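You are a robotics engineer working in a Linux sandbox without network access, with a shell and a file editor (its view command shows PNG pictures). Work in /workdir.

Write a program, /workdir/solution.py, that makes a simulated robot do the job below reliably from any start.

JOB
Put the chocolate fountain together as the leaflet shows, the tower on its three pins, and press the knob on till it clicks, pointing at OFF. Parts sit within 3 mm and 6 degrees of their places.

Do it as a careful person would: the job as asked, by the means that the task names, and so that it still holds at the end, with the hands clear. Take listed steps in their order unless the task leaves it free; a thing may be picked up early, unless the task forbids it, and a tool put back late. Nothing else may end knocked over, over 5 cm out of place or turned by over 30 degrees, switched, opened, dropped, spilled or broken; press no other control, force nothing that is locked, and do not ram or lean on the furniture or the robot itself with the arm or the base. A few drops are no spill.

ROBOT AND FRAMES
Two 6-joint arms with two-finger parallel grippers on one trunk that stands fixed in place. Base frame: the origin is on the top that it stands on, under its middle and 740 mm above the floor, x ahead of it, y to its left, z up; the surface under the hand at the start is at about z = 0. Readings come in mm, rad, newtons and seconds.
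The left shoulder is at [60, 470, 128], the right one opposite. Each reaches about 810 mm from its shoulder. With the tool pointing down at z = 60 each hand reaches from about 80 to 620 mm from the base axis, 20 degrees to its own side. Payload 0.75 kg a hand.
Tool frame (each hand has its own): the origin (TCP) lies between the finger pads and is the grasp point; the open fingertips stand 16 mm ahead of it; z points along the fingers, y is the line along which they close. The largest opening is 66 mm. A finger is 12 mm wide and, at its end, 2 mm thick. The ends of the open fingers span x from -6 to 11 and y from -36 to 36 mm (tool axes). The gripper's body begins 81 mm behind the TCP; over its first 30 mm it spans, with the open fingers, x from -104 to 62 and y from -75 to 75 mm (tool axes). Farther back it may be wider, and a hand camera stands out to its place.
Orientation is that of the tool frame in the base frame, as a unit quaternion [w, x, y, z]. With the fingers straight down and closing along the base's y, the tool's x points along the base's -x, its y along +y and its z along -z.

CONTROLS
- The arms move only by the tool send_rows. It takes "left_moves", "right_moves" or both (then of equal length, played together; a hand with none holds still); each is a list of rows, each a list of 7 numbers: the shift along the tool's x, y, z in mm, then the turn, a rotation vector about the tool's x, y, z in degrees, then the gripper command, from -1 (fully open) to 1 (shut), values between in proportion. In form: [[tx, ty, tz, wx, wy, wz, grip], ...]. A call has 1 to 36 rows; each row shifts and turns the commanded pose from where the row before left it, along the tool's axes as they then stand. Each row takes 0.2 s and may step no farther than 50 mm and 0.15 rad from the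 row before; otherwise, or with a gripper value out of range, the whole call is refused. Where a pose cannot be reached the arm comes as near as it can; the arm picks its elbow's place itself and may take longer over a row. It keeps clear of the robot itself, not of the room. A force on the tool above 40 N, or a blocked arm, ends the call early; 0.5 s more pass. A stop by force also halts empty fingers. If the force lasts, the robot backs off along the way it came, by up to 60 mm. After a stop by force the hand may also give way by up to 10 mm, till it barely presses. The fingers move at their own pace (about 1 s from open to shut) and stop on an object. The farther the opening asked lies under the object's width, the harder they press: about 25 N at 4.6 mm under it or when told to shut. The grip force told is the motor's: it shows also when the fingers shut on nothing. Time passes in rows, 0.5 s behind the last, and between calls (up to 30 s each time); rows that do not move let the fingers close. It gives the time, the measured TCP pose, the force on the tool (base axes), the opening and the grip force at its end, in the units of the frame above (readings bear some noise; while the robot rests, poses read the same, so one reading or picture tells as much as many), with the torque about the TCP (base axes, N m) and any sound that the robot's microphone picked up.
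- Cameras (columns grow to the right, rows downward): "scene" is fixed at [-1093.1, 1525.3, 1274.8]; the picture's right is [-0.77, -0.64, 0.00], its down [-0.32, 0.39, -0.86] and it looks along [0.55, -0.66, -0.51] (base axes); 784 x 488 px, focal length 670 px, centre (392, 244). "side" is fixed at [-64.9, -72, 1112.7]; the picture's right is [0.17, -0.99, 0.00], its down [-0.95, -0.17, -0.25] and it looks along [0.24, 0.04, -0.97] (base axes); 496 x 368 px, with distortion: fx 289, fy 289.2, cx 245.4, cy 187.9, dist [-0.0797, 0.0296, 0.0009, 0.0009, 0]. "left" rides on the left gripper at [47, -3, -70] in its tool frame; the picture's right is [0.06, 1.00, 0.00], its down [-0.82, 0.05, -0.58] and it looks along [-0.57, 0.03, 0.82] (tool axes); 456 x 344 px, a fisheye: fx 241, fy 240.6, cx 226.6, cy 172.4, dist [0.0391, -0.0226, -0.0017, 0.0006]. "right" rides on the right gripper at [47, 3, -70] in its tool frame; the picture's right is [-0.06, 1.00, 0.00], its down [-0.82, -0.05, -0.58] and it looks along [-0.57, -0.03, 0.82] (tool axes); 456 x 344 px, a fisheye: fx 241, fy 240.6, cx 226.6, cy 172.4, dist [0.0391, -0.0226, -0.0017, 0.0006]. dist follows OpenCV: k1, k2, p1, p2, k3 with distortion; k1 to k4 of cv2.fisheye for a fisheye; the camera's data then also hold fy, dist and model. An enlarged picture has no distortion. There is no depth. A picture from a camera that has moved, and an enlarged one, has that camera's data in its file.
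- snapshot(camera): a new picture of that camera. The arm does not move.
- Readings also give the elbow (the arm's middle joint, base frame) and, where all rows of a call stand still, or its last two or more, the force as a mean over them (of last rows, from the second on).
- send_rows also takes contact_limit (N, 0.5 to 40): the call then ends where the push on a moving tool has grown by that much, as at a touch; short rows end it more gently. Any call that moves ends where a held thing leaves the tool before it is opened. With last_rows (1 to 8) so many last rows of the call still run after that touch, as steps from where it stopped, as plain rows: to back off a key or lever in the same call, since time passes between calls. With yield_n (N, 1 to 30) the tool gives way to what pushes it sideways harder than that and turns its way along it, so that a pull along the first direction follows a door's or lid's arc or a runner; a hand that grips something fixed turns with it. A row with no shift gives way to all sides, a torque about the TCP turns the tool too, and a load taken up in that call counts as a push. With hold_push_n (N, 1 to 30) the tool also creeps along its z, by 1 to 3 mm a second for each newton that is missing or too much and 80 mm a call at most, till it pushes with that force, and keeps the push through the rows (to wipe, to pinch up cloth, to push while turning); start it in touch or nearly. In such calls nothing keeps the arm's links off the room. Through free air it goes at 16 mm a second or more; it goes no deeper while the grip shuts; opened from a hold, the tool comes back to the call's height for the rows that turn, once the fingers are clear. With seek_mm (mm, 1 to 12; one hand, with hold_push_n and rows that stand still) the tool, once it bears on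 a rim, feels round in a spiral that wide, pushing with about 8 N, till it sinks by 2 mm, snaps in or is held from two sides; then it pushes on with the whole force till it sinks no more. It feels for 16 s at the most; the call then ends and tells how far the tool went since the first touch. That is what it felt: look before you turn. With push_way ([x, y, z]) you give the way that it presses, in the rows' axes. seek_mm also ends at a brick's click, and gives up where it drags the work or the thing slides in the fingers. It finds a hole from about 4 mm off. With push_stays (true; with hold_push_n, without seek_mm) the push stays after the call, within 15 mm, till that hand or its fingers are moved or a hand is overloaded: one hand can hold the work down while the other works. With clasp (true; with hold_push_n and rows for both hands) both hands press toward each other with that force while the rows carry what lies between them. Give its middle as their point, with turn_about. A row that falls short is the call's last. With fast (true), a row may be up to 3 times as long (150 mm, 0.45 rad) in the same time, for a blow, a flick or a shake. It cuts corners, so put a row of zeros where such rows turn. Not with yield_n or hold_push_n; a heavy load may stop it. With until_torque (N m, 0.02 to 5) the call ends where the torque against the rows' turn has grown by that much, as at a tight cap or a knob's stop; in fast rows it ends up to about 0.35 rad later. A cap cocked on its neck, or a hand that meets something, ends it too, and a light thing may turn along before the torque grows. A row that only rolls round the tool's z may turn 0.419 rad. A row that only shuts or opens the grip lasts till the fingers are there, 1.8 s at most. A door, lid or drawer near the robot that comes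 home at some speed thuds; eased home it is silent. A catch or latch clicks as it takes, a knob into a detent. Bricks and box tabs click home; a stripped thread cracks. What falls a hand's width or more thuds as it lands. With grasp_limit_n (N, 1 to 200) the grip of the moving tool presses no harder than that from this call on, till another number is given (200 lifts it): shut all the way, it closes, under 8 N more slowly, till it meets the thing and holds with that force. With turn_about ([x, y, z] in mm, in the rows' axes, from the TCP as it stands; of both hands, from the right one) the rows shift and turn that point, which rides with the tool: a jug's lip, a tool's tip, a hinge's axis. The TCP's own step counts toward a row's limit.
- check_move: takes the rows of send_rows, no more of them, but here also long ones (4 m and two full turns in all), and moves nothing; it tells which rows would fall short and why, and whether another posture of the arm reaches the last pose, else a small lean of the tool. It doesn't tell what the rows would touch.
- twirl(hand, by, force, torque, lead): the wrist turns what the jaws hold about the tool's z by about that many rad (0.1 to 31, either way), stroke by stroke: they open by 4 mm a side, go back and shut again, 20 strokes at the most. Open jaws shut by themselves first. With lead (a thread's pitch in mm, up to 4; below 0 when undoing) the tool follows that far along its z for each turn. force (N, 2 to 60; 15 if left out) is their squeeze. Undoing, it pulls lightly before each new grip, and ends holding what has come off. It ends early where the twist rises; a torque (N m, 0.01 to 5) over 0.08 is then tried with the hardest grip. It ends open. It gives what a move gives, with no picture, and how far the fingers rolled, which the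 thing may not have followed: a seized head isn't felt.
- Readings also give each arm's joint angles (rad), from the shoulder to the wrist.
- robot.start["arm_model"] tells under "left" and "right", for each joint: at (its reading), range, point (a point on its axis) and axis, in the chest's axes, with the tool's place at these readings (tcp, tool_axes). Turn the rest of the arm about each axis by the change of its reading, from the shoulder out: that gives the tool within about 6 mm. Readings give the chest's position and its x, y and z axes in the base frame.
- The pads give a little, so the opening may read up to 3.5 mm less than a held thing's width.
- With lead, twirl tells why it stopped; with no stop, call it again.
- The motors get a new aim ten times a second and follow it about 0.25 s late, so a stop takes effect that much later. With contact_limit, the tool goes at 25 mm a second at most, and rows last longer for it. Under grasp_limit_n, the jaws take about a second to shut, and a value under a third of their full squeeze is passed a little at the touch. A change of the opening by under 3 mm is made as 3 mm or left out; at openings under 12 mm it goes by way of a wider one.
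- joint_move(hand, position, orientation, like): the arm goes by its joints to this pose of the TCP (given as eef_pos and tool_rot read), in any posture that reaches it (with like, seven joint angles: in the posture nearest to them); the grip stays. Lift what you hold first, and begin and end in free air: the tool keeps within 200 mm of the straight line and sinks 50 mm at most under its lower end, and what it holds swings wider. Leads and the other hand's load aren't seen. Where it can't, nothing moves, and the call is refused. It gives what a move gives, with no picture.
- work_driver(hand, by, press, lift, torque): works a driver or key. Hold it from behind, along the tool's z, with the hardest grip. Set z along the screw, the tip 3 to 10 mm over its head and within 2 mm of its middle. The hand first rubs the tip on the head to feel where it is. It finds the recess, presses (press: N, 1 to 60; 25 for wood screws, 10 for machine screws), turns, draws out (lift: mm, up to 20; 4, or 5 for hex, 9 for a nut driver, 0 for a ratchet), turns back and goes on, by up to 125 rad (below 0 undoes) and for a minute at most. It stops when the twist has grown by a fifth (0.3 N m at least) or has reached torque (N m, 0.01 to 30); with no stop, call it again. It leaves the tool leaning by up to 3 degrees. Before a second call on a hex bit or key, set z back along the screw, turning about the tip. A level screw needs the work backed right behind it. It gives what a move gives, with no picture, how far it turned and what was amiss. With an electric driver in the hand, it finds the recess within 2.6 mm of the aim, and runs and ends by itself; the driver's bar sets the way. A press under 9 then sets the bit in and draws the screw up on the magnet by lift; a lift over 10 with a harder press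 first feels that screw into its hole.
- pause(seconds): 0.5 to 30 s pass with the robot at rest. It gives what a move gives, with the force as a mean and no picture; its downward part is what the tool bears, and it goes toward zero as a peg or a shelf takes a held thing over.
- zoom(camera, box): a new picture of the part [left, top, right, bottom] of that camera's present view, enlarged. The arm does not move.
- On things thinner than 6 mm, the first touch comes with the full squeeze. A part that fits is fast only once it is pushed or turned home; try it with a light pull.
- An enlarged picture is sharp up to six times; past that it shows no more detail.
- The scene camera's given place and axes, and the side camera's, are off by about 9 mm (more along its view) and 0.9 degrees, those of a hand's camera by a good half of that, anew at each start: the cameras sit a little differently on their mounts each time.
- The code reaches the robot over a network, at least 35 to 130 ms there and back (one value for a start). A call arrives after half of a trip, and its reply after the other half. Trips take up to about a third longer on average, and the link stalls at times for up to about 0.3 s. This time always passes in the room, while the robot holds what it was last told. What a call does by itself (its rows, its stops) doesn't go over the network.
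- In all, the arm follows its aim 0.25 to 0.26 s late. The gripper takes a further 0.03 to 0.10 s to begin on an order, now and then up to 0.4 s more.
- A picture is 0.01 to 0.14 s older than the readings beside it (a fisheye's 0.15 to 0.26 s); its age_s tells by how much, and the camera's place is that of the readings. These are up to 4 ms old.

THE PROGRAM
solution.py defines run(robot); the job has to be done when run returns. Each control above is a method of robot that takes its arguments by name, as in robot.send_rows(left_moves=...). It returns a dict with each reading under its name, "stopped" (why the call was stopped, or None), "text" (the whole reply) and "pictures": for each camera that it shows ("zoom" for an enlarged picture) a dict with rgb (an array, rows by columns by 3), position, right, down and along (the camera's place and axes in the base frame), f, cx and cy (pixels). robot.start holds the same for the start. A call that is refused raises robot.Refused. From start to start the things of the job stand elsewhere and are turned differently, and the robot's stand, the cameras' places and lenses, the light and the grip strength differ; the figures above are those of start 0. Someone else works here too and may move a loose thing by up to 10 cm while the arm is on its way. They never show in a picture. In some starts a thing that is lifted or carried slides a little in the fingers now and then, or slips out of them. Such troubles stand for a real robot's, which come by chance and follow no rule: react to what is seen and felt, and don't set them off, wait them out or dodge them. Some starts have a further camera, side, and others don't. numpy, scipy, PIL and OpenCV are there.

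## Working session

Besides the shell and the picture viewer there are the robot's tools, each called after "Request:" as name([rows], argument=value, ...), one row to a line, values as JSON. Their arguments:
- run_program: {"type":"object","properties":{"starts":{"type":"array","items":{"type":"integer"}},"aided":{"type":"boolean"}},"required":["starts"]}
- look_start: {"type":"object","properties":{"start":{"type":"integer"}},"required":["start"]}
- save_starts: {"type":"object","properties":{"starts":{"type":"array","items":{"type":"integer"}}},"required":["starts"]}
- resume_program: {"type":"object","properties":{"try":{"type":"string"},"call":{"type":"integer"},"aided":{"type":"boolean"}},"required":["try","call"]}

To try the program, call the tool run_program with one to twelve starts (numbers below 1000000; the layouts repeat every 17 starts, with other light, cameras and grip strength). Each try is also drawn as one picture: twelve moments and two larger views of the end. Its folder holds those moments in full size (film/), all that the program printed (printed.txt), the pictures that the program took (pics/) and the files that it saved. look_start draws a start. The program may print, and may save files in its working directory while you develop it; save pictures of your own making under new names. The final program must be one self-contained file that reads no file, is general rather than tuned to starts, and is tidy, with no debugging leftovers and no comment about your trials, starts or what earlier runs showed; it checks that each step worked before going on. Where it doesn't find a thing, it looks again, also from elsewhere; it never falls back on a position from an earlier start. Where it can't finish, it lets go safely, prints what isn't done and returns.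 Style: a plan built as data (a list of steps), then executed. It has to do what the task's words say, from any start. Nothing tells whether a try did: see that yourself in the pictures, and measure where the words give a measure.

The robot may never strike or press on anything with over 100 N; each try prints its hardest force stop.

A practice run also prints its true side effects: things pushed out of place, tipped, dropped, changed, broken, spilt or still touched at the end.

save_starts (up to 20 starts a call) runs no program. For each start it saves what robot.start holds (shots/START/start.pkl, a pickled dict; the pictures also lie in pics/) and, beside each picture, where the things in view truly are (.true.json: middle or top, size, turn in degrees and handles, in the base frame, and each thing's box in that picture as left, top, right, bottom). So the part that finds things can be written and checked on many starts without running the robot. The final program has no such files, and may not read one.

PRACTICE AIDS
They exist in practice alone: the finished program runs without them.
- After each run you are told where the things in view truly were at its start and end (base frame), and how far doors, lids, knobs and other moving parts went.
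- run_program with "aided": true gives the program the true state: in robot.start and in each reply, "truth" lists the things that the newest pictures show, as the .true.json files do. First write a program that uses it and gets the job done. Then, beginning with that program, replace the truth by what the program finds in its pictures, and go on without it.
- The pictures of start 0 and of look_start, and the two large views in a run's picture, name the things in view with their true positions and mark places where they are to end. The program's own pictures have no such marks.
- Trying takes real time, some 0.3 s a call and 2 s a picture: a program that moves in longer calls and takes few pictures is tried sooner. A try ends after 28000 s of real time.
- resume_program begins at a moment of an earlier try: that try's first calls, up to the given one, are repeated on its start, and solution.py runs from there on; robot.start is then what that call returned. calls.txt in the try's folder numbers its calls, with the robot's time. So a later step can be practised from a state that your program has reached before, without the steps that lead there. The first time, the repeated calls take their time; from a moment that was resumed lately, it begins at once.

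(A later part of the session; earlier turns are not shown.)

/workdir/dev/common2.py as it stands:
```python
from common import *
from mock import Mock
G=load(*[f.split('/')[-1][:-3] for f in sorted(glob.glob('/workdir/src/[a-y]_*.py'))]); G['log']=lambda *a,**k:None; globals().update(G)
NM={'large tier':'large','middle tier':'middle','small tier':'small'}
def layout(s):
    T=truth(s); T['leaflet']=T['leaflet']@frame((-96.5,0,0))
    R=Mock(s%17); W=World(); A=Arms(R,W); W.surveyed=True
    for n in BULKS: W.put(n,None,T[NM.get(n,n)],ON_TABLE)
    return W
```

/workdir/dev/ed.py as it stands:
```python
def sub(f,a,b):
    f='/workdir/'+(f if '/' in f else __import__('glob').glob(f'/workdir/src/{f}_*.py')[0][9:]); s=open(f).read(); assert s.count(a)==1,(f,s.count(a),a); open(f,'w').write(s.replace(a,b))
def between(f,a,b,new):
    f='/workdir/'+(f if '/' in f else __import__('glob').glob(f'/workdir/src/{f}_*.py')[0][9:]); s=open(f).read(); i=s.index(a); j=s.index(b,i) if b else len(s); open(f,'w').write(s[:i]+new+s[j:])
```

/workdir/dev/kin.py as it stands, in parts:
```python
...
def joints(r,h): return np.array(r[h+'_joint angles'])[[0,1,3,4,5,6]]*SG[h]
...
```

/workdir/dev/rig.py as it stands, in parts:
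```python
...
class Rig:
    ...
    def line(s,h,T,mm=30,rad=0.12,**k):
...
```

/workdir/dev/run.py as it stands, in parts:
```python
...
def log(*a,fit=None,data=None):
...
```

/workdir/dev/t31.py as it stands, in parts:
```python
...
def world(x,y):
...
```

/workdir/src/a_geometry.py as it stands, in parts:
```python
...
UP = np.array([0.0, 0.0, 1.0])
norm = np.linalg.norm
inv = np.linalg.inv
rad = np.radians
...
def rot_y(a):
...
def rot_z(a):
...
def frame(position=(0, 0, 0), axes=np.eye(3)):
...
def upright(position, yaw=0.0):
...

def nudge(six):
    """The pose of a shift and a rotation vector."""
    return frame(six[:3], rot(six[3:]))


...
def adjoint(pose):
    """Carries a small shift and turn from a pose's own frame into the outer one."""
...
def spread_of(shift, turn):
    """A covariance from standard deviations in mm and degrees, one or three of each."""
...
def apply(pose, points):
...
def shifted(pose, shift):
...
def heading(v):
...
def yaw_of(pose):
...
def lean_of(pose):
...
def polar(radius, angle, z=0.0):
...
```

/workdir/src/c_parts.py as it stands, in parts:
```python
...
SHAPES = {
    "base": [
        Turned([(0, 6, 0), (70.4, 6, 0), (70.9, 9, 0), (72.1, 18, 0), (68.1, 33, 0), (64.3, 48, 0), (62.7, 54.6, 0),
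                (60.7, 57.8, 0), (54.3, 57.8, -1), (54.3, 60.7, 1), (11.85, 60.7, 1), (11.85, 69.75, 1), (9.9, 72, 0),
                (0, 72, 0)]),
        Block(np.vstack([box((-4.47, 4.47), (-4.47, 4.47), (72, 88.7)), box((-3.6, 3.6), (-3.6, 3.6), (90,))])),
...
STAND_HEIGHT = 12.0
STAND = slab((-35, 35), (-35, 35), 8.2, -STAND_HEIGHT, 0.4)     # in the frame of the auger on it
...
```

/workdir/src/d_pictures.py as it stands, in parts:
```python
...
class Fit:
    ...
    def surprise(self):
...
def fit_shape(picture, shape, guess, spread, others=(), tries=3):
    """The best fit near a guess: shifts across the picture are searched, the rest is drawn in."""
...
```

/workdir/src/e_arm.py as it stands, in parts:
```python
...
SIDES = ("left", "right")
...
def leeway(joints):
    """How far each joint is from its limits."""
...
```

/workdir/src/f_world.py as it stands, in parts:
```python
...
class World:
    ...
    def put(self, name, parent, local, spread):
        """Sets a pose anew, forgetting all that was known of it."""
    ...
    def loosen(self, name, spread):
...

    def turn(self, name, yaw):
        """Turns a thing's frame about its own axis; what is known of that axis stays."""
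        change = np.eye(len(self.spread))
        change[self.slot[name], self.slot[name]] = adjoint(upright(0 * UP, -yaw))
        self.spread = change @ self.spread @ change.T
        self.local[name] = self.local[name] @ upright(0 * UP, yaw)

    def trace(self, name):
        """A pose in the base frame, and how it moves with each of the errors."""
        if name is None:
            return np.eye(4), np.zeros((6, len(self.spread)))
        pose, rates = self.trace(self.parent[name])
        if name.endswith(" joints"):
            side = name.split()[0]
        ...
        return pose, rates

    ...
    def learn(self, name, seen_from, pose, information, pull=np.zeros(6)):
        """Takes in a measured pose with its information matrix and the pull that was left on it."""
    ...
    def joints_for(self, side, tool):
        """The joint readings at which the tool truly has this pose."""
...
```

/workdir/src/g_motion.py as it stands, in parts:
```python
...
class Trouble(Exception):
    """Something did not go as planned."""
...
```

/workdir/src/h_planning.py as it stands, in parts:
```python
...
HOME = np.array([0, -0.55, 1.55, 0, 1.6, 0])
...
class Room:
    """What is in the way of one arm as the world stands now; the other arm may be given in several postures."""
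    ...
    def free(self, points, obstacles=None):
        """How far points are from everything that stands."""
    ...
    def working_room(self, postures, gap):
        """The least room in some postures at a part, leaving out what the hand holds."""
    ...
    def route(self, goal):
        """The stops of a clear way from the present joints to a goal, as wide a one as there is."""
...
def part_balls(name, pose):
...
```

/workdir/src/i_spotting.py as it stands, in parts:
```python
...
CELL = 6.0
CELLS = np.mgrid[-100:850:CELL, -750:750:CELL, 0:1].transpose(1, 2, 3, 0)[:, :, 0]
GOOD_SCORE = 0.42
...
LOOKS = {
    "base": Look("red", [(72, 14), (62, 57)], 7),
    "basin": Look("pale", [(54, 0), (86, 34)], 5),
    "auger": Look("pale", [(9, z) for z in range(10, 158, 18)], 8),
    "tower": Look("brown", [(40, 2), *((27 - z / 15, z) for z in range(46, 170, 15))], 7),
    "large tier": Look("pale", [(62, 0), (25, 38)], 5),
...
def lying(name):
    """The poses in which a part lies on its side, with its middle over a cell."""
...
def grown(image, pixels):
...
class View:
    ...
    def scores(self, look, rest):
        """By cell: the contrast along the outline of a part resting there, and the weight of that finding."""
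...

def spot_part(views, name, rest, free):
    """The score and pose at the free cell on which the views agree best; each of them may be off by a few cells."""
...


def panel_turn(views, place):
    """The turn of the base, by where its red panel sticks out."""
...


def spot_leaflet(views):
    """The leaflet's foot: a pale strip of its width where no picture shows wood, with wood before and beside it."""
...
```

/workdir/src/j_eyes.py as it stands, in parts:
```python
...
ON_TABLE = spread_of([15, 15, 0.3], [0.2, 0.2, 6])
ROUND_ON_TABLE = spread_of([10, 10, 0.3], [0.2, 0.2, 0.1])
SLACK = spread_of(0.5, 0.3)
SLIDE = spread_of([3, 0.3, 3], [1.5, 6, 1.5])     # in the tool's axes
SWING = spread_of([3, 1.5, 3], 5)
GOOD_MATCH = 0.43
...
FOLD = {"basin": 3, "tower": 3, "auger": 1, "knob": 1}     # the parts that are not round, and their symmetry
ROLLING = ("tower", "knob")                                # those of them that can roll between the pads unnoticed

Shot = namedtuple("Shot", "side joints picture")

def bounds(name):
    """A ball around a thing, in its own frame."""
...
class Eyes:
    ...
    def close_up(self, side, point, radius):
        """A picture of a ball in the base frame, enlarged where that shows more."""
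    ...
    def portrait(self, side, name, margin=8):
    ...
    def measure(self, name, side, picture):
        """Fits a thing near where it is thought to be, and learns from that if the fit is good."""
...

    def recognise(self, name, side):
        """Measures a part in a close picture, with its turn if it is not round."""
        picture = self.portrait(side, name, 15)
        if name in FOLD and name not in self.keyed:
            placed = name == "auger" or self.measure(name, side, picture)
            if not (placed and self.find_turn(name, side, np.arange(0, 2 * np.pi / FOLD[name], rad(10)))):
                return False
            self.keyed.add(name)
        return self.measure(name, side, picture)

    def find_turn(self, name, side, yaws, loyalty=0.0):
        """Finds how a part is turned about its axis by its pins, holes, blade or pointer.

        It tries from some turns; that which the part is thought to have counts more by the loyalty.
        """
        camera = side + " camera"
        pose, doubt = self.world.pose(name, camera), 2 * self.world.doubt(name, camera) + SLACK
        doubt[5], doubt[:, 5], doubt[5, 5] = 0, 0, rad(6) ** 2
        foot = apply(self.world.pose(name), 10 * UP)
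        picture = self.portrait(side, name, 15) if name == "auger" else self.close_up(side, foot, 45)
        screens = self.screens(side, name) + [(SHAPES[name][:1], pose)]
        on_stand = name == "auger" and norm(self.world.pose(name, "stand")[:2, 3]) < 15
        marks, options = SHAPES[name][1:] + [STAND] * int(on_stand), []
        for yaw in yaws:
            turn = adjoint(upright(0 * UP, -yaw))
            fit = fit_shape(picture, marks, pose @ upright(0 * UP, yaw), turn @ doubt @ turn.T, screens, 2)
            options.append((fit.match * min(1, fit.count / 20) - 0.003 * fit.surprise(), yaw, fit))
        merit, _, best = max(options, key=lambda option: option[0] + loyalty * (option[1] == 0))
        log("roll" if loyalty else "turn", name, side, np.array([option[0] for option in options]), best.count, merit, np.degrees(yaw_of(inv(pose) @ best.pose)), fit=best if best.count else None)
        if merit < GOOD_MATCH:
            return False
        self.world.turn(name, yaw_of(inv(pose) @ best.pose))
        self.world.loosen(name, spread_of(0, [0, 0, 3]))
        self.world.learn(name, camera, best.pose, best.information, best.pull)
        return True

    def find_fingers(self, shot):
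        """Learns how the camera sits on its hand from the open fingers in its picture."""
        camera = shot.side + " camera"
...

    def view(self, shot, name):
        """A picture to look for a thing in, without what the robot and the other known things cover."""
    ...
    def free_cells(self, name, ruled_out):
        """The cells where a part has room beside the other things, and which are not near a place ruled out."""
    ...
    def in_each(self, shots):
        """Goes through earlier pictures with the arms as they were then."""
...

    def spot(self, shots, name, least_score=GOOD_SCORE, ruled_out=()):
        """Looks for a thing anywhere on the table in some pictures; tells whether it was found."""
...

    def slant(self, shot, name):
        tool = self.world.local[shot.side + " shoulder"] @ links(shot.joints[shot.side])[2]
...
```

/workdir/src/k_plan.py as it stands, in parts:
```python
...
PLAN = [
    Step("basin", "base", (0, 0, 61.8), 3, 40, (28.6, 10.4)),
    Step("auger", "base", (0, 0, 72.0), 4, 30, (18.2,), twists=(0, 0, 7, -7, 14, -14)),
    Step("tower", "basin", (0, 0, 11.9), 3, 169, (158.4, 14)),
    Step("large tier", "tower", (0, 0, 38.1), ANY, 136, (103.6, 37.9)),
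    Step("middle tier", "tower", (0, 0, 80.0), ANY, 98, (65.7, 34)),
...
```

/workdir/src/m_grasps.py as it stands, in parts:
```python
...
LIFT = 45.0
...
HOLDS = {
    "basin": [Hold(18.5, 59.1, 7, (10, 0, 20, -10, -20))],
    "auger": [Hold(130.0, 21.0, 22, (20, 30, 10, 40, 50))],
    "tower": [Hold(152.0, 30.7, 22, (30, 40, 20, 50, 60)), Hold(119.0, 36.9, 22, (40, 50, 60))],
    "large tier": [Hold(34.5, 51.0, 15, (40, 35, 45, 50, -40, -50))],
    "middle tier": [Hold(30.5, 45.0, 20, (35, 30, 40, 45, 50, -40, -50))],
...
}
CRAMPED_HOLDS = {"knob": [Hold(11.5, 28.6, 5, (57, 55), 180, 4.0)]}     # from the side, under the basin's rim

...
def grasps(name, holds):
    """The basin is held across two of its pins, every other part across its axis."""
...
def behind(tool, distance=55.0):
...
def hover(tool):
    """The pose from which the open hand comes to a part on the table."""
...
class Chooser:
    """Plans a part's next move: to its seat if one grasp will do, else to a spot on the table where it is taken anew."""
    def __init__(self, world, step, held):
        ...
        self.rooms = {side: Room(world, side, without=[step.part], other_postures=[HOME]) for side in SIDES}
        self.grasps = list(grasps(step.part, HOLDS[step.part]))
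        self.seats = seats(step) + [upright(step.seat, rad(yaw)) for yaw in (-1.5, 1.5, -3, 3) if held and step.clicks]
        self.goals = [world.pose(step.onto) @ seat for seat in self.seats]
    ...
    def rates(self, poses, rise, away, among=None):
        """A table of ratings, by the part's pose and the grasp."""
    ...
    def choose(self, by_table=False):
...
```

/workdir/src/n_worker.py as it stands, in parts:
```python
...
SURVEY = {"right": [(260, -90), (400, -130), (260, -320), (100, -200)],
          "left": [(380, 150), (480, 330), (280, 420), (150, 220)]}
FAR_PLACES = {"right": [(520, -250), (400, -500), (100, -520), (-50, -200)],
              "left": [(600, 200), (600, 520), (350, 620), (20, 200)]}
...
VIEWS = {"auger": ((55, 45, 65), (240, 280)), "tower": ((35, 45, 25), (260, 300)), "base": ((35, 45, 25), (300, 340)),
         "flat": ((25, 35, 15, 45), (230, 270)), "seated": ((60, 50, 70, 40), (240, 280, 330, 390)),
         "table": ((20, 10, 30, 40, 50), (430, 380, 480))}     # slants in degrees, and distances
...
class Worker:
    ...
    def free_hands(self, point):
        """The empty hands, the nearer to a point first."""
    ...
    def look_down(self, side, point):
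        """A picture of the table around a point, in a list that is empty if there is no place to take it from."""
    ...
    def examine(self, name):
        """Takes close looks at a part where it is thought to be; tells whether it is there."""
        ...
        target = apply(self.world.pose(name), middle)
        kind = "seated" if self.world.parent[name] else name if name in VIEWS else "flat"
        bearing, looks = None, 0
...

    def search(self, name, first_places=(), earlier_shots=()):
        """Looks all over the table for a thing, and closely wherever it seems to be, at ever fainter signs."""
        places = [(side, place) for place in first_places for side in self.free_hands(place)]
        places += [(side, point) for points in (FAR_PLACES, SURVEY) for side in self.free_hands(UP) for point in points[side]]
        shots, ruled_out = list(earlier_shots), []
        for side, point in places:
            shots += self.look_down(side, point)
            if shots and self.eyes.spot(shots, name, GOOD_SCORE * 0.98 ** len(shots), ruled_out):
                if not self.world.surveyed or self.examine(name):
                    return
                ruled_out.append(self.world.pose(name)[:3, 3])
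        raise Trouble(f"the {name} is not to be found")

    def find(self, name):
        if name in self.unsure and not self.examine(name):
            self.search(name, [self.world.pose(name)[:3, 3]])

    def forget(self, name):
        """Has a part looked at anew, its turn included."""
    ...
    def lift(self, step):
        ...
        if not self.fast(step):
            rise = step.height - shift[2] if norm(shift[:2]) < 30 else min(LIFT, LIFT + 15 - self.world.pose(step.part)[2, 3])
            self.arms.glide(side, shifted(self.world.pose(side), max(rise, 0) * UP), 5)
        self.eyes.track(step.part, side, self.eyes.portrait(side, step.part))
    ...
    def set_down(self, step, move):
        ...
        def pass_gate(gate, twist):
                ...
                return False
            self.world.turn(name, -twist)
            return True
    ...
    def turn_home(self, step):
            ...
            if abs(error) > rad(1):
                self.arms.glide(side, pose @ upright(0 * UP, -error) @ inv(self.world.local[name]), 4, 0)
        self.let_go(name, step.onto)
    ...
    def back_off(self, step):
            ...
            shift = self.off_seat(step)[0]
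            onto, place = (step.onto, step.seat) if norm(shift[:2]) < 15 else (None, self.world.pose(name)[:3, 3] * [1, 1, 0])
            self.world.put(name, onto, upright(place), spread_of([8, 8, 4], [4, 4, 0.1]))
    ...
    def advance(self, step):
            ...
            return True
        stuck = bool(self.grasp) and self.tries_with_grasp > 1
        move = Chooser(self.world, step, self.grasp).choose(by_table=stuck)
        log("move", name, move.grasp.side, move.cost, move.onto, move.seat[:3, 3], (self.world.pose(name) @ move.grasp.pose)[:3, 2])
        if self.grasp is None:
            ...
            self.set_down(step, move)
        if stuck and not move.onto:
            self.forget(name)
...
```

```bash
cd /workdir/dev && python - <<'E'
from ed import *
# world.turn takes a pose
between('f','    def turn(self, name, yaw):','    def trace(','''    def turn(self, name, turn):
        """Turns a thing's frame in a way that leaves its axis, and what is known of that, where it is."""
        change = np.eye(len(self.spread))
        change[self.slot[name], self.slot[name]] = adjoint(inv(turn))
        self.spread = change @ self.spread @ change.T
        self.local[name] = self.local[name] @ turn

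    def lies(self, name):
        return self.parent[name] is None and lean_of(self.local[name]) > np.pi / 4

''')
sub('a','''def nudge(six):''','''def spun(yaw):
    return frame(axes=rot_z(yaw))


def nudge(six):''')
sub('n','self.world.turn(name, -twist)','self.world.turn(name, spun(-twist))')
sub('n','pose @ upright(0 * UP, -error) @ inv','pose @ spun(-error) @ inv')
sub('j','''ROUND_ON_TABLE = spread_of([10, 10, 0.3], [0.2, 0.2, 0.1])
''','''ROUND_ON_TABLE = spread_of([10, 10, 0.3], [0.2, 0.2, 0.1])
ON_ITS_SIDE = spread_of([10, 10, 0.7], [1, 1, 7])
''')
sub('j','''Shot = namedtuple''','''END_FOR_END = frame(164 * UP, rot_y(np.pi))               # a lying auger looks much the same either way

Shot = namedtuple''')
between('j','    def recognise(','    def find_fingers(','''    def recognise(self, name, side):
        """Measures a part in a close picture, with its turn if it is not round and lets that be seen."""
        picture = self.portrait(side, name, 15)
        if name in FOLD and name not in self.keyed and not (name in ROLLING and self.world.lies(name)):
            placed = name == "auger" or self.measure(name, side, picture)
            if not (placed and self.find_turn(name, side, np.arange(0, 2 * np.pi / FOLD[name], rad(10)))):
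                return False
            self.keyed.add(name)
        return self.measure(name, side, picture)

    def find_turn(self, name, side, yaws, loyalty=0.0):
        """Finds how a part is turned about its axis by its pins, holes, blade or pointer.

        It tries from some turns; that which the part is thought to have counts more by the loyalty.
        """
        camera = side + " camera"
        pose, doubt = self.world.pose(name, camera), 2 * self.world.doubt(name, camera) + SLACK
        doubt[5], doubt[:, 5], doubt[5, 5] = 0, 0, rad(6) ** 2
        foot = apply(self.world.pose(name), 10 * UP)
        picture = self.portrait(side, name, 15) if name == "auger" else self.close_up(side, foot, 45)
        marks, screens, flips, options = SHAPES[name], self.screens(side, name), [frame(), END_FOR_END], []
        if not self.world.lies(name):
            on_stand = name == "auger" and norm(self.world.pose(name, "stand")[:2, 3]) < 15
            marks, screens, flips = marks[1:] + [STAND] * int(on_stand), screens + [(marks[:1], pose)], flips[:1]
        for flip, yaw in product(flips, yaws):
            back = adjoint(inv(flip @ spun(yaw)))
            fit = fit_shape(picture, marks, pose @ flip @ spun(yaw), back @ doubt @ back.T, screens, 2)
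            options.append((fit.match * min(1, fit.count / 20) - 0.003 * fit.surprise(), yaw, flip, fit))
        merit, _, flip, best = max(options, key=lambda option: option[0] + loyalty * (option[1] == 0))
        log("roll" if loyalty else "turn", name, side, np.array([option[0] for option in options]), best.count, merit, np.degrees(yaw_of(inv(pose) @ best.pose)), fit=best if best.count else None)
        if merit < GOOD_MATCH:
            return False
        self.world.turn(name, flip @ spun(yaw_of(inv(pose @ flip) @ best.pose)))
        self.world.loosen(name, spread_of(0, [0, 0, 3]))
        self.world.learn(name, camera, best.pose, best.information, best.pull)
        return True

''')
between('j','    def spot(self','    def slant(','''    def spot(self, shots, name, rests=standing, least_score=GOOD_SCORE, ruled_out=()):
        """Looks for a thing anywhere on the table in some pictures; tells whether it was found."""
        views = [self.view(shot, name) for shot in self.in_each(shots)]
        score, pose = spot_leaflet(views) if name == "leaflet" else spot_part(views, name, rests, self.free_cells(name, ruled_out))
        log("spot", name, rests.__name__, score, pose[:3, 3], pose[:3, 2])
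        if score < least_score:
            return False
        to_part = adjoint(inv(pose) @ frame(apply(pose, bounds(name)[0])))
        spread = to_part @ ON_ITS_SIDE @ to_part.T if rests is lying else ON_TABLE if name == "base" else ROUND_ON_TABLE
        self.world.put(name, None, pose, spread)
        self.keyed -= {name} - {"base", "leaflet"}
        if name == "auger" and rests is standing:
            self.world.put("stand", None, shifted(pose, -STAND_HEIGHT * UP), ROUND_ON_TABLE)
        if name not in ("auger", "leaflet"):    # blade and print would mislead the fit
            for shot in self.in_each(sorted(shots, key=lambda shot: self.slant(shot, name))):
                self.measure(name, shot.side, shot.picture)
        return True

''')
between('i','def spot_part(','def panel_turn(','''def spot_part(views, name, rests, free):
    """The score and pose at the free cell on which the views agree best; each of them may be off by a few cells."""
    options = []
    for rest in rests(name):
        findings = [view.scores(LOOKS[name], rest) for view in views]
        weights = 0.3 + sum(grown(weight, 3) for _, weight in findings)
        options.append((free * sum(grown(scores * weight, 3) for scores, weight in findings) / weights, findings, rest))
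    agreed, findings, rest = max(options, key=lambda option: option[0].max())
    near = norm(CELLS - CELLS.reshape(-1, 3)[agreed.argmax()], axis=-1) < 6 * CELL
    sharp = cv2.GaussianBlur(sum(scores.clip(0) ** 2 * weight for scores, weight in findings), (0, 0), 1.5)
    place = np.average(CELLS[near], 0, sharp[near] ** 4 + 1e-12)
    yaw = panel_turn(views, place) if name == "base" else 0
    return agreed.max(), upright(place, yaw) @ rest


''')
between('n','    def search(','    def find(','''    def search(self, name, first_places=(), earlier_shots=()):
        """Looks all over the table for a thing, and closely wherever it seems to be, at ever fainter signs."""
        places = [(side, place) for place in first_places for side in self.free_hands(place)]
        places += [(side, point) for points in (FAR_PLACES, SURVEY) for side in self.free_hands(UP) for point in points[side]]
        may_lie = self.world.surveyed and name not in ("base", "basin")
        shots, ruled_out = list(earlier_shots), {standing: [], lying: []} if may_lie else {standing: []}
        for side, point in places:
            shots += self.look_down(side, point)
            for rests in ruled_out:
                if shots and self.eyes.spot(shots, name, rests, GOOD_SCORE * 0.98 ** len(shots), ruled_out[rests]):
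                    if not self.world.surveyed or self.examine(name):
                        return
                    ruled_out[rests].append(self.eyes.middle(name) * [1, 1, 0])
        raise Trouble(f"the {name} is not to be found")

''')
E
grep -n "bounds(" ../src/*.py; grep -n "upright(0 \* UP" ../src/*.py
```

```text
../src/j_eyes.py:22:def bounds(name):
../src/j_eyes.py:55:        middle, radius = bounds(name)
../src/j_eyes.py:65:        middle, radius = bounds(name)
../src/j_eyes.py:70:            pose, (middle, reach) = self.world.pose(other, camera), bounds(other)
../src/j_eyes.py:119:        middle, radius = bounds(name)
../src/j_eyes.py:211:        to_part = adjoint(inv(pose) @ frame(apply(pose, bounds(name)[0])))
../src/n_worker.py:69:        middle, radius = bounds(name)
```

```bash
cd /workdir; grep -h "gap auger" runs/03*/log.txt runs/04*/log.txt | awk '{printf "%s ", $4}'; echo; grep -h "move auger" runs/03[4-9]*/log.txt runs/04*/log.txt | cut -c1-120 | head -30
```

```text
20.10 20.00 20.20 19.80 20.00 20.00 20.20 20.00 20.10 20.00 20.20 20.10 20.20 20.00 20.20 20.10 20.10 19.80 20.00 19.90 20.10 19.90 20.10 19.80 19.90 20.00 20.20 20.40 20.10 20.40 20.20 20.00 20.30 20.30 
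70 move auger left 0.22 base [ 0.  0. 72.] [ 0.17 -0.29 -0.94]
67 move auger left 0.22 base [ 0.  0. 72.] [ 0.17 -0.3  -0.94]
68 move auger left 0.22 base [ 0.  0. 72.] [ 0.17 -0.29 -0.94]
66 move auger left 0.22 base [ 0.  0. 72.] [ 0.17 -0.29 -0.94]
68 move auger left 0.22 base [ 0.  0. 72.] [ 0.17 -0.29 -0.94]
70 move auger left 0.06 base [ 0.  0. 72.] [ 0.29 -0.18 -0.94]
113 move auger left 0.07 base [ 0.  0. 72.] [ 0.49 -0.3  -0.82]
67 move auger left 0.11 base [ 0.  0. 72.] [ 0.21 -0.26 -0.94]
72 move auger left 0.35 base [ 0.  0. 72.] [ 0.45 -0.21 -0.87]
69 move auger left 0.12 base [ 0.  0. 72.] [ 0.3  -0.16 -0.94]
117 move auger left 0.09 base [ 0.  0. 72.] [ 0.54 -0.26 -0.8 ]
157 move auger left 20.34 None [365. 405.   0.] [ 0.61 -0.35 -0.71]
169 move auger left 0.09 base [ 0.  0. 72.] [ 0.31 -0.15 -0.94]
212 move auger left 0.03 base [ 0.  0. 72.] [ 0.26 -0.34 -0.9 ]
247 move auger left 20.21 None [365. 405.   0.] [ 0.25 -0.48 -0.84]
258 move auger left 0.12 base [ 0.  0. 72.] [ 0.33  0.   -0.94]
73 move auger left 0.06 base [ 0.  0. 72.] [ 0.26 -0.22 -0.94]
70 move auger left 0.11 base [ 0.  0. 72.] [ 0.21 -0.26 -0.94]
69 move auger left 0.11 base [ 0.  0. 72.] [ 0.3  -0.16 -0.94]
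69 move auger left 0.06 base [ 0.  0. 72.] [ 0.29 -0.18 -0.94]
67 move auger left 0.22 base [ 0.  0. 72.] [ 0.17 -0.3  -0.94]
68 move auger left 0.22 base [ 0.  0. 72.] [ 0.17 -0.29 -0.94]
88 move auger left 0.22 base [ 0.  0. 72.] [ 0.17 -0.29 -0.94]
85 move auger left 0.22 base [ 0.  0. 72.] [ 0.17 -0.29 -0.94]
115 move auger left 0.30 base [ 0.  0. 72.] [-0.05 -0.32 -0.95]
68 move auger left 0.22 base [ 0.  0. 72.] [ 0.17 -0.3  -0.94]
67 move auger left 0.22 base [ 0.  0. 72.] [ 0.17 -0.29 -0.94]
64 move auger left 0.22 base [ 0.  0. 72.] [ 0.17 -0.29 -0.94]
```

```bash
cd /workdir/dev && python - <<'E'
from ed import *
between('n','    def search(','    def forget(','''    def search(self, name, first_places=(), earlier_shots=()):
        """Looks all over the table for a thing, and closely wherever it seems to be, at ever fainter signs."""
        places = [(side, place) for place in first_places for side in self.free_hands(place)]
        places += [(side, point) for points in (FAR_PLACES, SURVEY) for side in self.free_hands(UP) for point in points[side]]
        may_lie = self.world.surveyed and name not in ("base", "basin")
        for _ in range(2):
            shots, ruled_out = list(earlier_shots), {standing: [], lying: []} if may_lie else {standing: []}
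            for side, point in places:
                shots += self.look_down(side, point)
                for rests in ruled_out:
                    if shots and self.eyes.spot(shots, name, rests, GOOD_SCORE * 0.98 ** len(shots), ruled_out[rests]):
                        ruled_out[rests].append(self.place_of(name))
                        if not self.world.surveyed or self.examine(name):
                            return
        raise LookupError(f"the {name} is not to be found")

    def place_of(self, name):
        """The point of the table under the middle of a thing's axis."""
        return apply(self.world.pose(name), bounds(name)[0] * UP) * [1, 1, 0]

    def find(self, name):
        if name in self.unsure and not self.examine(name):
            self.search(name, [self.place_of(name)])

''')
sub('n','''kind = "seated" if self.world.parent[name] else name if name in VIEWS else "flat"''','''kind = "seated" if self.world.parent[name] else name if name in VIEWS and not self.world.lies(name) else "flat"''')
sub('n','''            rise = step.height - shift[2] if norm(shift[:2]) < 30 else min(LIFT, LIFT + 15 - self.world.pose(step.part)[2, 3])
''','''            lowest = part_balls(step.part, self.world.pose(step.part))[:, 2].min()
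            rise = step.height - shift[2] if norm(shift[:2]) < 30 else min(LIFT, LIFT + 15 - lowest)
''')
sub('n','''(None, self.world.pose(name)[:3, 3] * [1, 1, 0])''','''(None, self.place_of(name))''')
sub('n','''        stuck = bool(self.grasp) and self.tries_with_grasp > 1
        move = Chooser(self.world, step, self.grasp).choose(by_table=stuck)''','''        stuck = bool(self.grasp) and self.tries_with_grasp > 1
        anew = stuck or name in FOLD and name not in self.eyes.keyed
        move = Chooser(self.world, step, self.grasp).choose(by_table=anew)''')
sub('n','''        if stuck and not move.onto:''','''        if anew and not move.onto:''')
sub('m','''CRAMPED_HOLDS = ''','''LYING_TILTS = (60, 70, 80, 90, -50, -60, -70, -80)                      # more of them for a part on its side
CRAMPED_HOLDS = ''')
sub('m','''        self.grasps = list(grasps(step.part, HOLDS[step.part]))
''','''        lying_holds = [hold._replace(tilts=LYING_TILTS) for hold in HOLDS[step.part] if world.lies(step.part)]
        self.grasps = list(grasps(step.part, HOLDS[step.part] + lying_holds))
''')
E
cat t43.py; cat mock.py | head -40
```

```text
from common2 import *
def shuffled(s,rng,amount=100):
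    W=layout(s)
    for st in PLAN:
        n=st.part
        for _ in range(200):
            d=polar(amount*np.sqrt(rng.uniform()),rng.uniform(0,7)); P=shifted(W.pose(n),d)@upright(0*UP,rng.uniform(-3.14,3.14))
            p=P[:3,3]*[1,1,0]+10*UP; r=50 if n=='auger' else footprint(n)
            room=Room(W,'left',without=[n,'stand'] if n=='auger' else [n])
            free=min(room.free(np.array([p+h*UP]),room.obstacles+room.feet)[0] for h in (0,20))-r
            if free>25 and p[0]+r<room.wall-25 and p[0]>-30: break
        else: continue
        W.put(n,None,P,ON_TABLE)
        if n=='auger': W.put('stand',None,shifted(P,-12*UP),ON_TABLE)
    return W
if __name__=='__main__':
  for seed in range(int(sys.argv[1]),int(sys.argv[2])):
    rng=np.random.default_rng(seed); W=shuffled(seed%17,rng); out=[]; t=time.time()
    for side in SIDES: W.joints[side]=HOME.copy()
    for st in PLAN:
        at=W.pose(st.part)[:2,3].round().astype(int).tolist()
        for k in range(4):
            try:
                m=Chooser(W,st,None).choose(); side=m.grasp.side
                tool=W.pose(st.part)@m.grasp.pose
                Room(W,side).route(W.joints_for(side,hover(tool)))
                W.joints[side]=W.joints_for(side,shifted(tool,LIFT*UP)); W.put(st.part,side,inv(m.grasp.pose),ON_TABLE)
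                goal=W.pose(m.onto)@m.seat@m.grasp.pose
                first=behind(goal) if st.clicks and m.onto else shifted(goal,(st.height if m.onto else LIFT)*UP)
                Room(W,side,m.grasp.width).route(W.joints_for(side,first))
                W.put(st.part,None,W.pose(m.onto)@m.seat,ON_TABLE)
                W.joints[side]=W.joints_for(side,behind(goal) if m.onto else hover(goal))
                Room(W,side,m.grasp.opening).route(HOME); W.joints[side]=HOME.copy()
            except Trouble as e:
                out.append(f'{st.part}{at}:FAIL({str(e)[:14]})'); W.put(st.part,None,W.pose(st.onto)@upright(st.seat,0),ON_TABLE)
                for side in SIDES: W.joints[side]=HOME.copy()
                break
            if m.onto: break
            out.append(st.part[:2]+'>')
        else: out.append(f'{st.part}{at}:FAIL(loop)'); W.put(st.part,None,W.pose(st.onto)@upright(st.seat,0),ON_TABLE)
    print(seed,seed%17,round(time.time()-t),' '.join(out),flush=True)
"""kinematic stand-in for the robot, no pictures"""
from common import *
import kin
from scipy.spatial.transform import Rotation as Rot
class Refused(Exception): pass
class Mock:
    Refused=Refused
    def __init__(s,start):
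        s.start=pickle.load(open(f'/workdir/shots/{start}/start.pkl','rb')); s.T={h:kin.pose(s.start,h) for h in kin.SH}; s.rows=0
    def reply(s):
        r=dict(s.start)
        for h,T in s.T.items():
            x,y,z,w=Rot.from_matrix(T[:3,:3]).as_quat(); r[h+'_eef_pos']=T[:3,3].tolist(); r[h+'_tool_rot']=[w,x,y,z]
        r['stopped']=None; return r
    def send_rows(s,left_moves=(),right_moves=(),**k):
        for h,rows in (('left',left_moves),('right',right_moves)):
            for r in rows:
                assert np.linalg.norm(r[:3])<=50 and np.linalg.norm(np.radians(r[3:6]))<=0.15
                s.T[h]=s.T[h]@kin.frame(r[:3],kin.rot(np.radians(r[3:6]))); s.rows+=1
        return s.reply()
    def joint_move(s,**k): return s.reply()
    def snapshot(s,camera): return s.reply()
```

```bash
cd /workdir/dev && cat > t45.py <<'E'
from common2 import *
def play(W,st,keyed):
    out=[]
    for k in range(4):
        try:
            m=Chooser(W,st,None).choose(by_table=not keyed); side=m.grasp.side; keyed=True
            tool=W.pose(st.part)@m.grasp.pose
            out.append(f"{side[0]}{np.degrees(np.arccos(-m.grasp.pose[2,2])):.0f}/{np.degrees(np.arccos(-tool[2,2])):.0f}")
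            Room(W,side).route(W.joints_for(side,hover(tool)))
            W.joints[side]=W.joints_for(side,shifted(tool,LIFT*UP)); W.put(st.part,side,inv(m.grasp.pose),ON_TABLE)
            goal=W.pose(m.onto)@m.seat@m.grasp.pose
            first=behind(goal) if st.clicks and m.onto else shifted(goal,(st.height if m.onto else LIFT)*UP)
            Room(W,side,m.grasp.width).route(W.joints_for(side,first))
            W.put(st.part,None,W.pose(m.onto)@m.seat,ON_TABLE)
            W.joints[side]=W.joints_for(side,behind(goal) if m.onto else hover(goal))
            Room(W,side,m.grasp.opening).route(HOME); W.joints[side]=HOME.copy()
        except Trouble as e: return False,' '.join(out)+f' FAIL({str(e)[:14]})'
        if m.onto: return True,' '.join(out)
    return False,'loop'
if __name__=='__main__':
  parts=sys.argv[3].split(',')
  for seed in range(int(sys.argv[1]),int(sys.argv[2])):
    rng=np.random.default_rng(seed); line=[]
    for k,st in enumerate(PLAN):
        if st.part.split()[0] not in parts: continue
        W=layout(seed%17); t=time.time()
        for side in SIDES: W.joints[side]=HOME.copy()
        for s in PLAN[:k]: W.put(s.part,None,W.pose(s.onto)@upright(s.seat,0),ON_TABLE)
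        a,b=W.pose(st.part)[:3,3]*[1,1,0],W.pose('base')[:3,3]*[1,1,0]
        for _ in range(500):
            P=frame(a+(b-a)*rng.uniform(0,1)+polar(rng.uniform(0,90),rng.uniform(0,7)))@lying(st.part)[rng.integers(36)]
            room=Room(W,'left',without=[st.part])
            if room.free(part_balls(st.part,P)[:,:3],room.obstacles+room.feet).min()>10: break
        W.put(st.part,None,P,ON_TABLE)
        ok,txt=play(W,st,st.part not in ROLLING)
        line.append(f"{st.part[:2]}{'+' if ok else '-'}[{txt}]{time.time()-t:.0f}s")
    print(seed,' '.join(line),flush=True)
E
(timeout 550 python t45.py 0 9 auger,tower,large,middle,small,crown,knob > /tmp/a.txt 2>&1 & timeout 550 python t45.py 9 17 auger,tower,large,middle,small,crown,knob > /tmp/b.txt 2>&1; wait); cat /tmp/a.txt /tmp/b.txt
```

```text
0 au-[ FAIL(no hand can br)]1s to+[l60/43 l30/30]2s la-[ FAIL(no hand can br)]1s mi-[ FAIL(no hand can br)]1s sm+[r90/34]1s cr+[r60/14]1s kn-[ FAIL(no hand can br)]3s
1 au-[ FAIL(no hand can br)]2s to+[l90/13 l30/30]2s la-[ FAIL(no hand can br)]1s mi+[r90/39]1s sm-[ FAIL(no hand can br)]1s cr+[l60/14]1s kn-[ FAIL(no hand can br)]1s
2 au-[ FAIL(no hand can br)]1s to+[l50/48 l30/30]2s la+[r80/57]1s mi+[l90/43]1s sm+[r90/34]1s cr+[r60/10]1s kn-[ FAIL(no hand can br)]3s
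3 au+[r60/30]1s to-[ FAIL(no hand can br)]1s la-[ FAIL(no hand can br)]1s mi+[r90/43]1s sm-[ FAIL(no hand can br)]1s cr+[r60/10]1s kn+[l45/48 l55/55]5s
4 au-[ FAIL(no hand can br)]0s to+[l50/48 l30/30]2s la+[r80/61]1s mi-[ FAIL(no hand can br)]1s sm+[r90/35]1s cr+[r60/10]1s kn+[l45/45 l25/25]4s
5 au+[l60/31]1s to+[l90/8 l30/30]2s la-[ FAIL(no hand can br)]1s mi-[ FAIL(no hand can br)]1s sm+[r80/44]1s cr+[r70/9]1s kn+[l45/45 l25/25]4s
6 au+[l80/14]1s to+[l90/8 l30/30]2s la-[ FAIL(no hand can br)]0s mi+[l90/43]1s sm+[r90/39]1s cr+[r70/9]1s kn+[l45/45 l25/25]4s
7 au-[l80/10 FAIL(no clear way f)]1s to+[l90/22 l30/30]2s la+[l80/61]1s mi-[ FAIL(no hand can br)]1s sm+[r90/35]1s cr+[r60/10]1s kn-[ FAIL(no hand can br)]3s
8 au+[l90/10]1s to+[l50/48 l40/40]2s la+[r80/61]1s mi-[ FAIL(no hand can br)]1s sm+[r80/44]1s cr+[r40/31]1s kn-[ FAIL(no hand can br)]2s
9 au-[ FAIL(no hand can br)]1s to+[l60/40 l30/30]2s la+[l80/55]1s mi+[r90/39]1s sm+[r90/35]1s cr+[r60/10]1s kn-[ FAIL(no hand can br)]3s
10 au+[l60/30]1s to+[l70/30 l30/30]2s la+[r80/55]1s mi+[l90/48]1s sm+[r80/44]1s cr+[r60/10]1s kn-[ FAIL(no hand can br)]1s
11 au+[l50/40]1s to+[l60/38 l30/30]2s la+[r80/65]1s mi+[l90/43]1s sm+[r80/45]1s cr+[r40/34 l30/30]2s kn-[ FAIL(no hand can br)]3s
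12 au-[ FAIL(no hand can br)]0s to+[l90/13 l30/30]2s la+[r80/57]1s mi-[ FAIL(no hand can br)]1s sm-[ FAIL(no hand can br)]1s cr+[r60/10]1s kn-[ FAIL(no hand can br)]1s
13 au-[ FAIL(no hand can br)]1s to+[l50/48 l30/30]2s la+[l80/61]2s mi-[ FAIL(no hand can br)]1s sm+[r80/44]1s cr+[r60/10]1s kn-[ FAIL(no hand can br)]1s
14 au-[ FAIL(no hand can br)]1s to+[l60/40 l30/30]2s la-[ FAIL(no hand can br)]0s mi+[r90/43]1s sm+[r80/44]1s cr+[r60/10]1s kn-[ FAIL(no hand can br)]3s
15 au+[l80/14]1s to+[l90/8 l30/30]2s la-[ FAIL(no hand can br)]1s mi-[ FAIL(no hand can br)]1s sm+[r80/45]1s cr+[r80/31]1s kn+[r45/45 l25/25]3s
16 au-[ FAIL(no hand can br)]1s to+[l90/13 l30/30]2s la+[l80/54]1s mi-[ FAIL(no hand can br)]1s sm+[r90/34]1s cr+[r60/10]1s kn-[ FAIL(no hand can br)]3s
```

```bash
cd /workdir/dev && cat > t46.py <<'E'
from common2 import *
from collections import Counter
parts=sys.argv[3].split(',')
for seed in range(int(sys.argv[1]),int(sys.argv[2])):
    rng=np.random.default_rng(seed); line=[]
    for k,st in enumerate(PLAN):
        if st.part.split()[0] not in parts: continue
        W=layout(seed%17); t=time.time()
        for side in SIDES: W.joints[side]=HOME.copy()
        for s in PLAN[:k]: W.put(s.part,None,W.pose(s.onto)@upright(s.seat,0),ON_TABLE)
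        a,b=W.pose(st.part)[:3,3]*[1,1,0],W.pose('base')[:3,3]*[1,1,0]
        for _ in range(500):
            c=a+(b-a)*rng.uniform(0,1)+polar(rng.uniform(0,90),rng.uniform(0,7))
            P=frame(c)@lying(st.part)[rng.integers(36)]
            room=Room(W,'left',without=[st.part])
            fr=room.free(part_balls(st.part,P)[:,:3],room.obstacles+room.feet).min()
            if fr>10: break
        W.put(st.part,None,P,ON_TABLE)
        C=Chooser(W,st,None); tk=np.isfinite(C.taking); se=np.isfinite(C.rates(C.goals,st.height,behind)).any(0)
        try: C.choose(by_table=st.part in ROLLING); continue
        except Trouble: pass
        tilt=lambda g:g.side[0]+str(round(np.degrees(np.arccos(-g.pose[2,2]))*np.sign(-g.pose[2,0])))
        # why not taken
        why=Counter()
        for g in C.grasps:
            T=P@g.pose
            if T[2,2]>-0.5 or abs(T[2,1])>0.3: continue
            J=[W.joints_for(g.side,x) for x in (T,hover(T))]
            lw=np.min([leeway(j) for j in J],0)
            why[g.side[0]+(f'j{lw.argmin()}' if lw.min()<0 else 'room' if C.rooms[g.side].working_room(J,g.opening)<g.room else 'ok')]+=1
        print(seed,st.part,c[:2].round(),'head',round(np.degrees(heading(P[:3,2]))),'free',round(fr),'take',sorted({tilt(g) for g,x in zip(C.grasps,tk) if x}),'set',sorted({tilt(g) for g,x in zip(C.grasps,se) if x and abs(g.pose[2,2])<0.7}) if st.part not in ROLLING else '',dict(why))
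E
python t46.py 0 17 auger,knob; python t46.py 0 10 small,tower
```

```text
0 auger [463.  97.] head -110 free 12 take [] set ['l-50', 'l-60', 'l-70', 'l-80', 'l50', 'l60', 'l70', 'l80', 'l90', 'r-50', 'r-60', 'r-70', 'r-80', 'r50', 'r60', 'r70', 'r80', 'r90'] {'lj2': 26, 'rj3': 1, 'rroom': 19, 'rj4': 1, 'rj2': 10, 'lroom': 5}
1 auger [336. 136.] head 110 free -22 take [] set ['l-50', 'l-60', 'l-70', 'l-80', 'l50', 'l60', 'l70', 'l80', 'l90', 'r-50', 'r-60', 'r-70', 'r-80', 'r50', 'r60', 'r70', 'r80', 'r90'] {'lj3': 3, 'rj4': 2, 'rj2': 29, 'lroom': 23, 'lj5': 3, 'lj4': 2}
1 knob [ 71. 181.] head 150 free 79 take [] set  {'lj0': 30, 'rj0': 29, 'rj2': 1}
2 auger [632. 282.] head -60 free 16 take [] set ['l-50', 'l-60', 'l-70', 'l-80', 'l50', 'l60', 'l70', 'l80', 'l90', 'r-50', 'r-60', 'r-70', 'r-80', 'r60', 'r70', 'r80', 'r90'] {'lj4': 2, 'rj2': 31, 'lj2': 29}
2 knob [187. 272.] head 90 free 95 take ['l-50', 'l-60', 'l-70', 'l-80', 'l60', 'l70', 'l80', 'l90'] set  {'lj2': 6, 'rj4': 8, 'lroom': 2, 'lok': 22, 'rj2': 22}
3 knob [205. 193.] head -100 free 20 take [] set  {'lj0': 11, 'rj4': 3, 'rj5': 6, 'rj0': 5, 'lroom': 19, 'rroom': 3, 'rj2': 13}
4 auger [461. 244.] head -40 free 10 take [] set ['l-50', 'l-60', 'l-70', 'l-80', 'l50', 'l60', 'l70', 'l80', 'l90', 'r-50', 'r-60', 'r-70', 'r-80', 'r60', 'r70', 'r80', 'r90'] {'lj4': 10, 'rj2': 31, 'lj2': 12, 'lroom': 6, 'lj5': 3}
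4 knob [543. 273.] head 30 free 17 take ['l-60', 'l-70', 'l-80', 'l60', 'l70', 'l80', 'l90'] set  {'lj2': 20, 'rj4': 4, 'lj4': 1, 'rj2': 26, 'lok': 9}
5 knob [202. 207.] head 0 free 53 take ['l-50', 'l-60', 'l-70', 'l-80', 'l80', 'l90'] set  {'lroom': 16, 'rj2': 30, 'lok': 14}
6 knob [270. 214.] head -90 free 18 take ['l-70', 'l-80', 'l60', 'l70', 'l80', 'l90'] set  {'lroom': 25, 'rroom': 9, 'rj2': 21, 'lok': 4, 'lj5': 1}
7 knob [325. 216.] head -70 free 15 take [] set  {'lj4': 4, 'rj2': 29, 'rj1': 1, 'lroom': 22, 'lj5': 4}
8 knob [193.  89.] head -20 free 35 take ['l-70', 'l-80', 'l90', 'r-80'] set  {'lj4': 2, 'rroom': 16, 'lroom': 21, 'rj2': 10, 'lok': 7, 'rj0': 2, 'rok': 2}
9 auger [402. 254.] head -20 free 11 take [] set ['l-50', 'l-60', 'l-70', 'l-80', 'l50', 'l60', 'l70', 'l80', 'l90', 'r-50', 'r-60', 'r-70', 'r-80', 'r60', 'r70', 'r80', 'r90'] {'lj4': 13, 'rj2': 31, 'lj2': 1, 'lroom': 11, 'lj5': 6}
10 knob [158. 284.] head -60 free 81 take ['l-60', 'l-70', 'l-80', 'l80', 'l90'] set  {'lroom': 13, 'rj2': 30, 'lok': 6, 'lj5': 11}
11 knob [235. 251.] head -80 free 55 take ['l-60', 'l-70', 'l-80', 'l60', 'l70', 'l80', 'l90'] set  {'lroom': 11, 'rroom': 4, 'rj2': 26, 'lok': 15, 'lj5': 4}
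12 auger [525. 188.] head -70 free 11 take [] set ['l-50', 'l-60', 'l-70', 'l-80', 'l50', 'l60', 'l70', 'l80', 'l90', 'r-50', 'r-60', 'r-70', 'r-80', 'r60', 'r70', 'r80', 'r90'] {'lj4': 4, 'rj2': 31, 'lj2': 26, 'lroom': 1}
12 knob [273. 254.] head -50 free 50 take ['l-80', 'l90'] set  {'lj4': 3, 'rj2': 30, 'lroom': 15, 'lok': 1, 'lj5': 11}
13 auger [440. 258.] head -30 free 18 take [] set ['l-50', 'l-60', 'l-70', 'l-80', 'l50', 'l60', 'l70', 'l80', 'l90', 'r-50', 'r-60', 'r-70', 'r-80', 'r60', 'r70', 'r80', 'r90'] {'lj4': 10, 'rj2': 31, 'lj2': 6, 'lroom': 9, 'lj5': 6}
13 knob [301. 248.] head -150 free 43 take ['l-50', 'l-60', 'l-70', 'l-80', 'l60', 'l70', 'l80', 'l90'] set  {'lj0': 6, 'rj2': 30, 'lok': 16, 'lroom': 8}
14 auger [561. 133.] head 30 free 12 take [] set ['l-50', 'l-60', 'l-70', 'l-80', 'l50', 'l60', 'l70', 'l80', 'l90', 'r-50', 'r-60', 'r-70', 'r-80', 'r60', 'r70', 'r80', 'r90'] {'lj2': 31, 'rj4': 6, 'rj2': 25}
14 knob [373. 246.] head -160 free 16 take [] set  {'lroom': 30, 'rj2': 30}
15 knob [411.  28.] head 60 free 34 take [] set  {'lroom': 26, 'rj4': 9, 'rj2': 21, 'lj2': 4}
16 auger [553. 196.] head -120 free 23 take [] set ['l-50', 'l-60', 'l-70', 'l-80', 'l50', 'l60', 'l70', 'l80', 'l90', 'r-50', 'r-60', 'r-70', 'r-80', 'r60', 'r70', 'r80', 'r90'] {'lj2': 17, 'rj1': 1, 'rj2': 30, 'lroom': 14}
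16 knob [231. 227.] head 120 free 38 take ['l-50', 'l-60', 'l-70', 'l-80', 'l60', 'l70', 'l80', 'l90'] set  {'lj5': 8, 'rj2': 29, 'lj2': 3, 'rj4': 1, 'lroom': 1, 'lj4': 4, 'lok': 14}
0 tower [628. 183.] head -70 free 63 take [] set  {'lj4': 8, 'rj2': 66, 'lj2': 58}
1 small tier [  53. -166.] head 100 free 89 take [] set ['l-50', 'l-60', 'l-70', 'l-80', 'l50', 'l60', 'l70', 'l80', 'l90', 'r-50', 'r-60', 'r-70', 'r-80', 'r50', 'r60', 'r70', 'r80', 'r90'] {'lj0': 25, 'rj0': 25}
2 small tier [455. -27.] head 110 free 56 take [] set ['l-50', 'l-60', 'l-70', 'l-80', 'l50', 'l60', 'l70', 'l80', 'l90', 'r-60', 'r-70', 'r-80', 'r60', 'r70', 'r80', 'r90'] {'lroom': 19, 'rj2': 21, 'rj4': 4, 'lj4': 4, 'lj5': 1, 'lj3': 1}
3 small tier [ -19. -129.] head -160 free 28 take [] set ['l-50', 'l-60', 'l-70', 'l-80', 'l50', 'l60', 'l70', 'l80', 'l90', 'r-50', 'r-60', 'r-70', 'r-80', 'r50', 'r60', 'r70', 'r80', 'r90'] {'lj0': 25, 'rj0': 25}
4 tower [590. 395.] head -10 free 40 take [] set  {'lj4': 36, 'rj2': 66, 'lj2': 30}
4 small tier [432. -51.] head 100 free 84 take [] set ['l-50', 'l-60', 'l-70', 'l-80', 'l50', 'l60', 'l70', 'l80', 'l90', 'r-60', 'r-70', 'r-80', 'r60', 'r70', 'r80', 'r90'] {'lroom': 20, 'rj2': 18, 'rj4': 7, 'lj5': 2, 'lj4': 3}
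```

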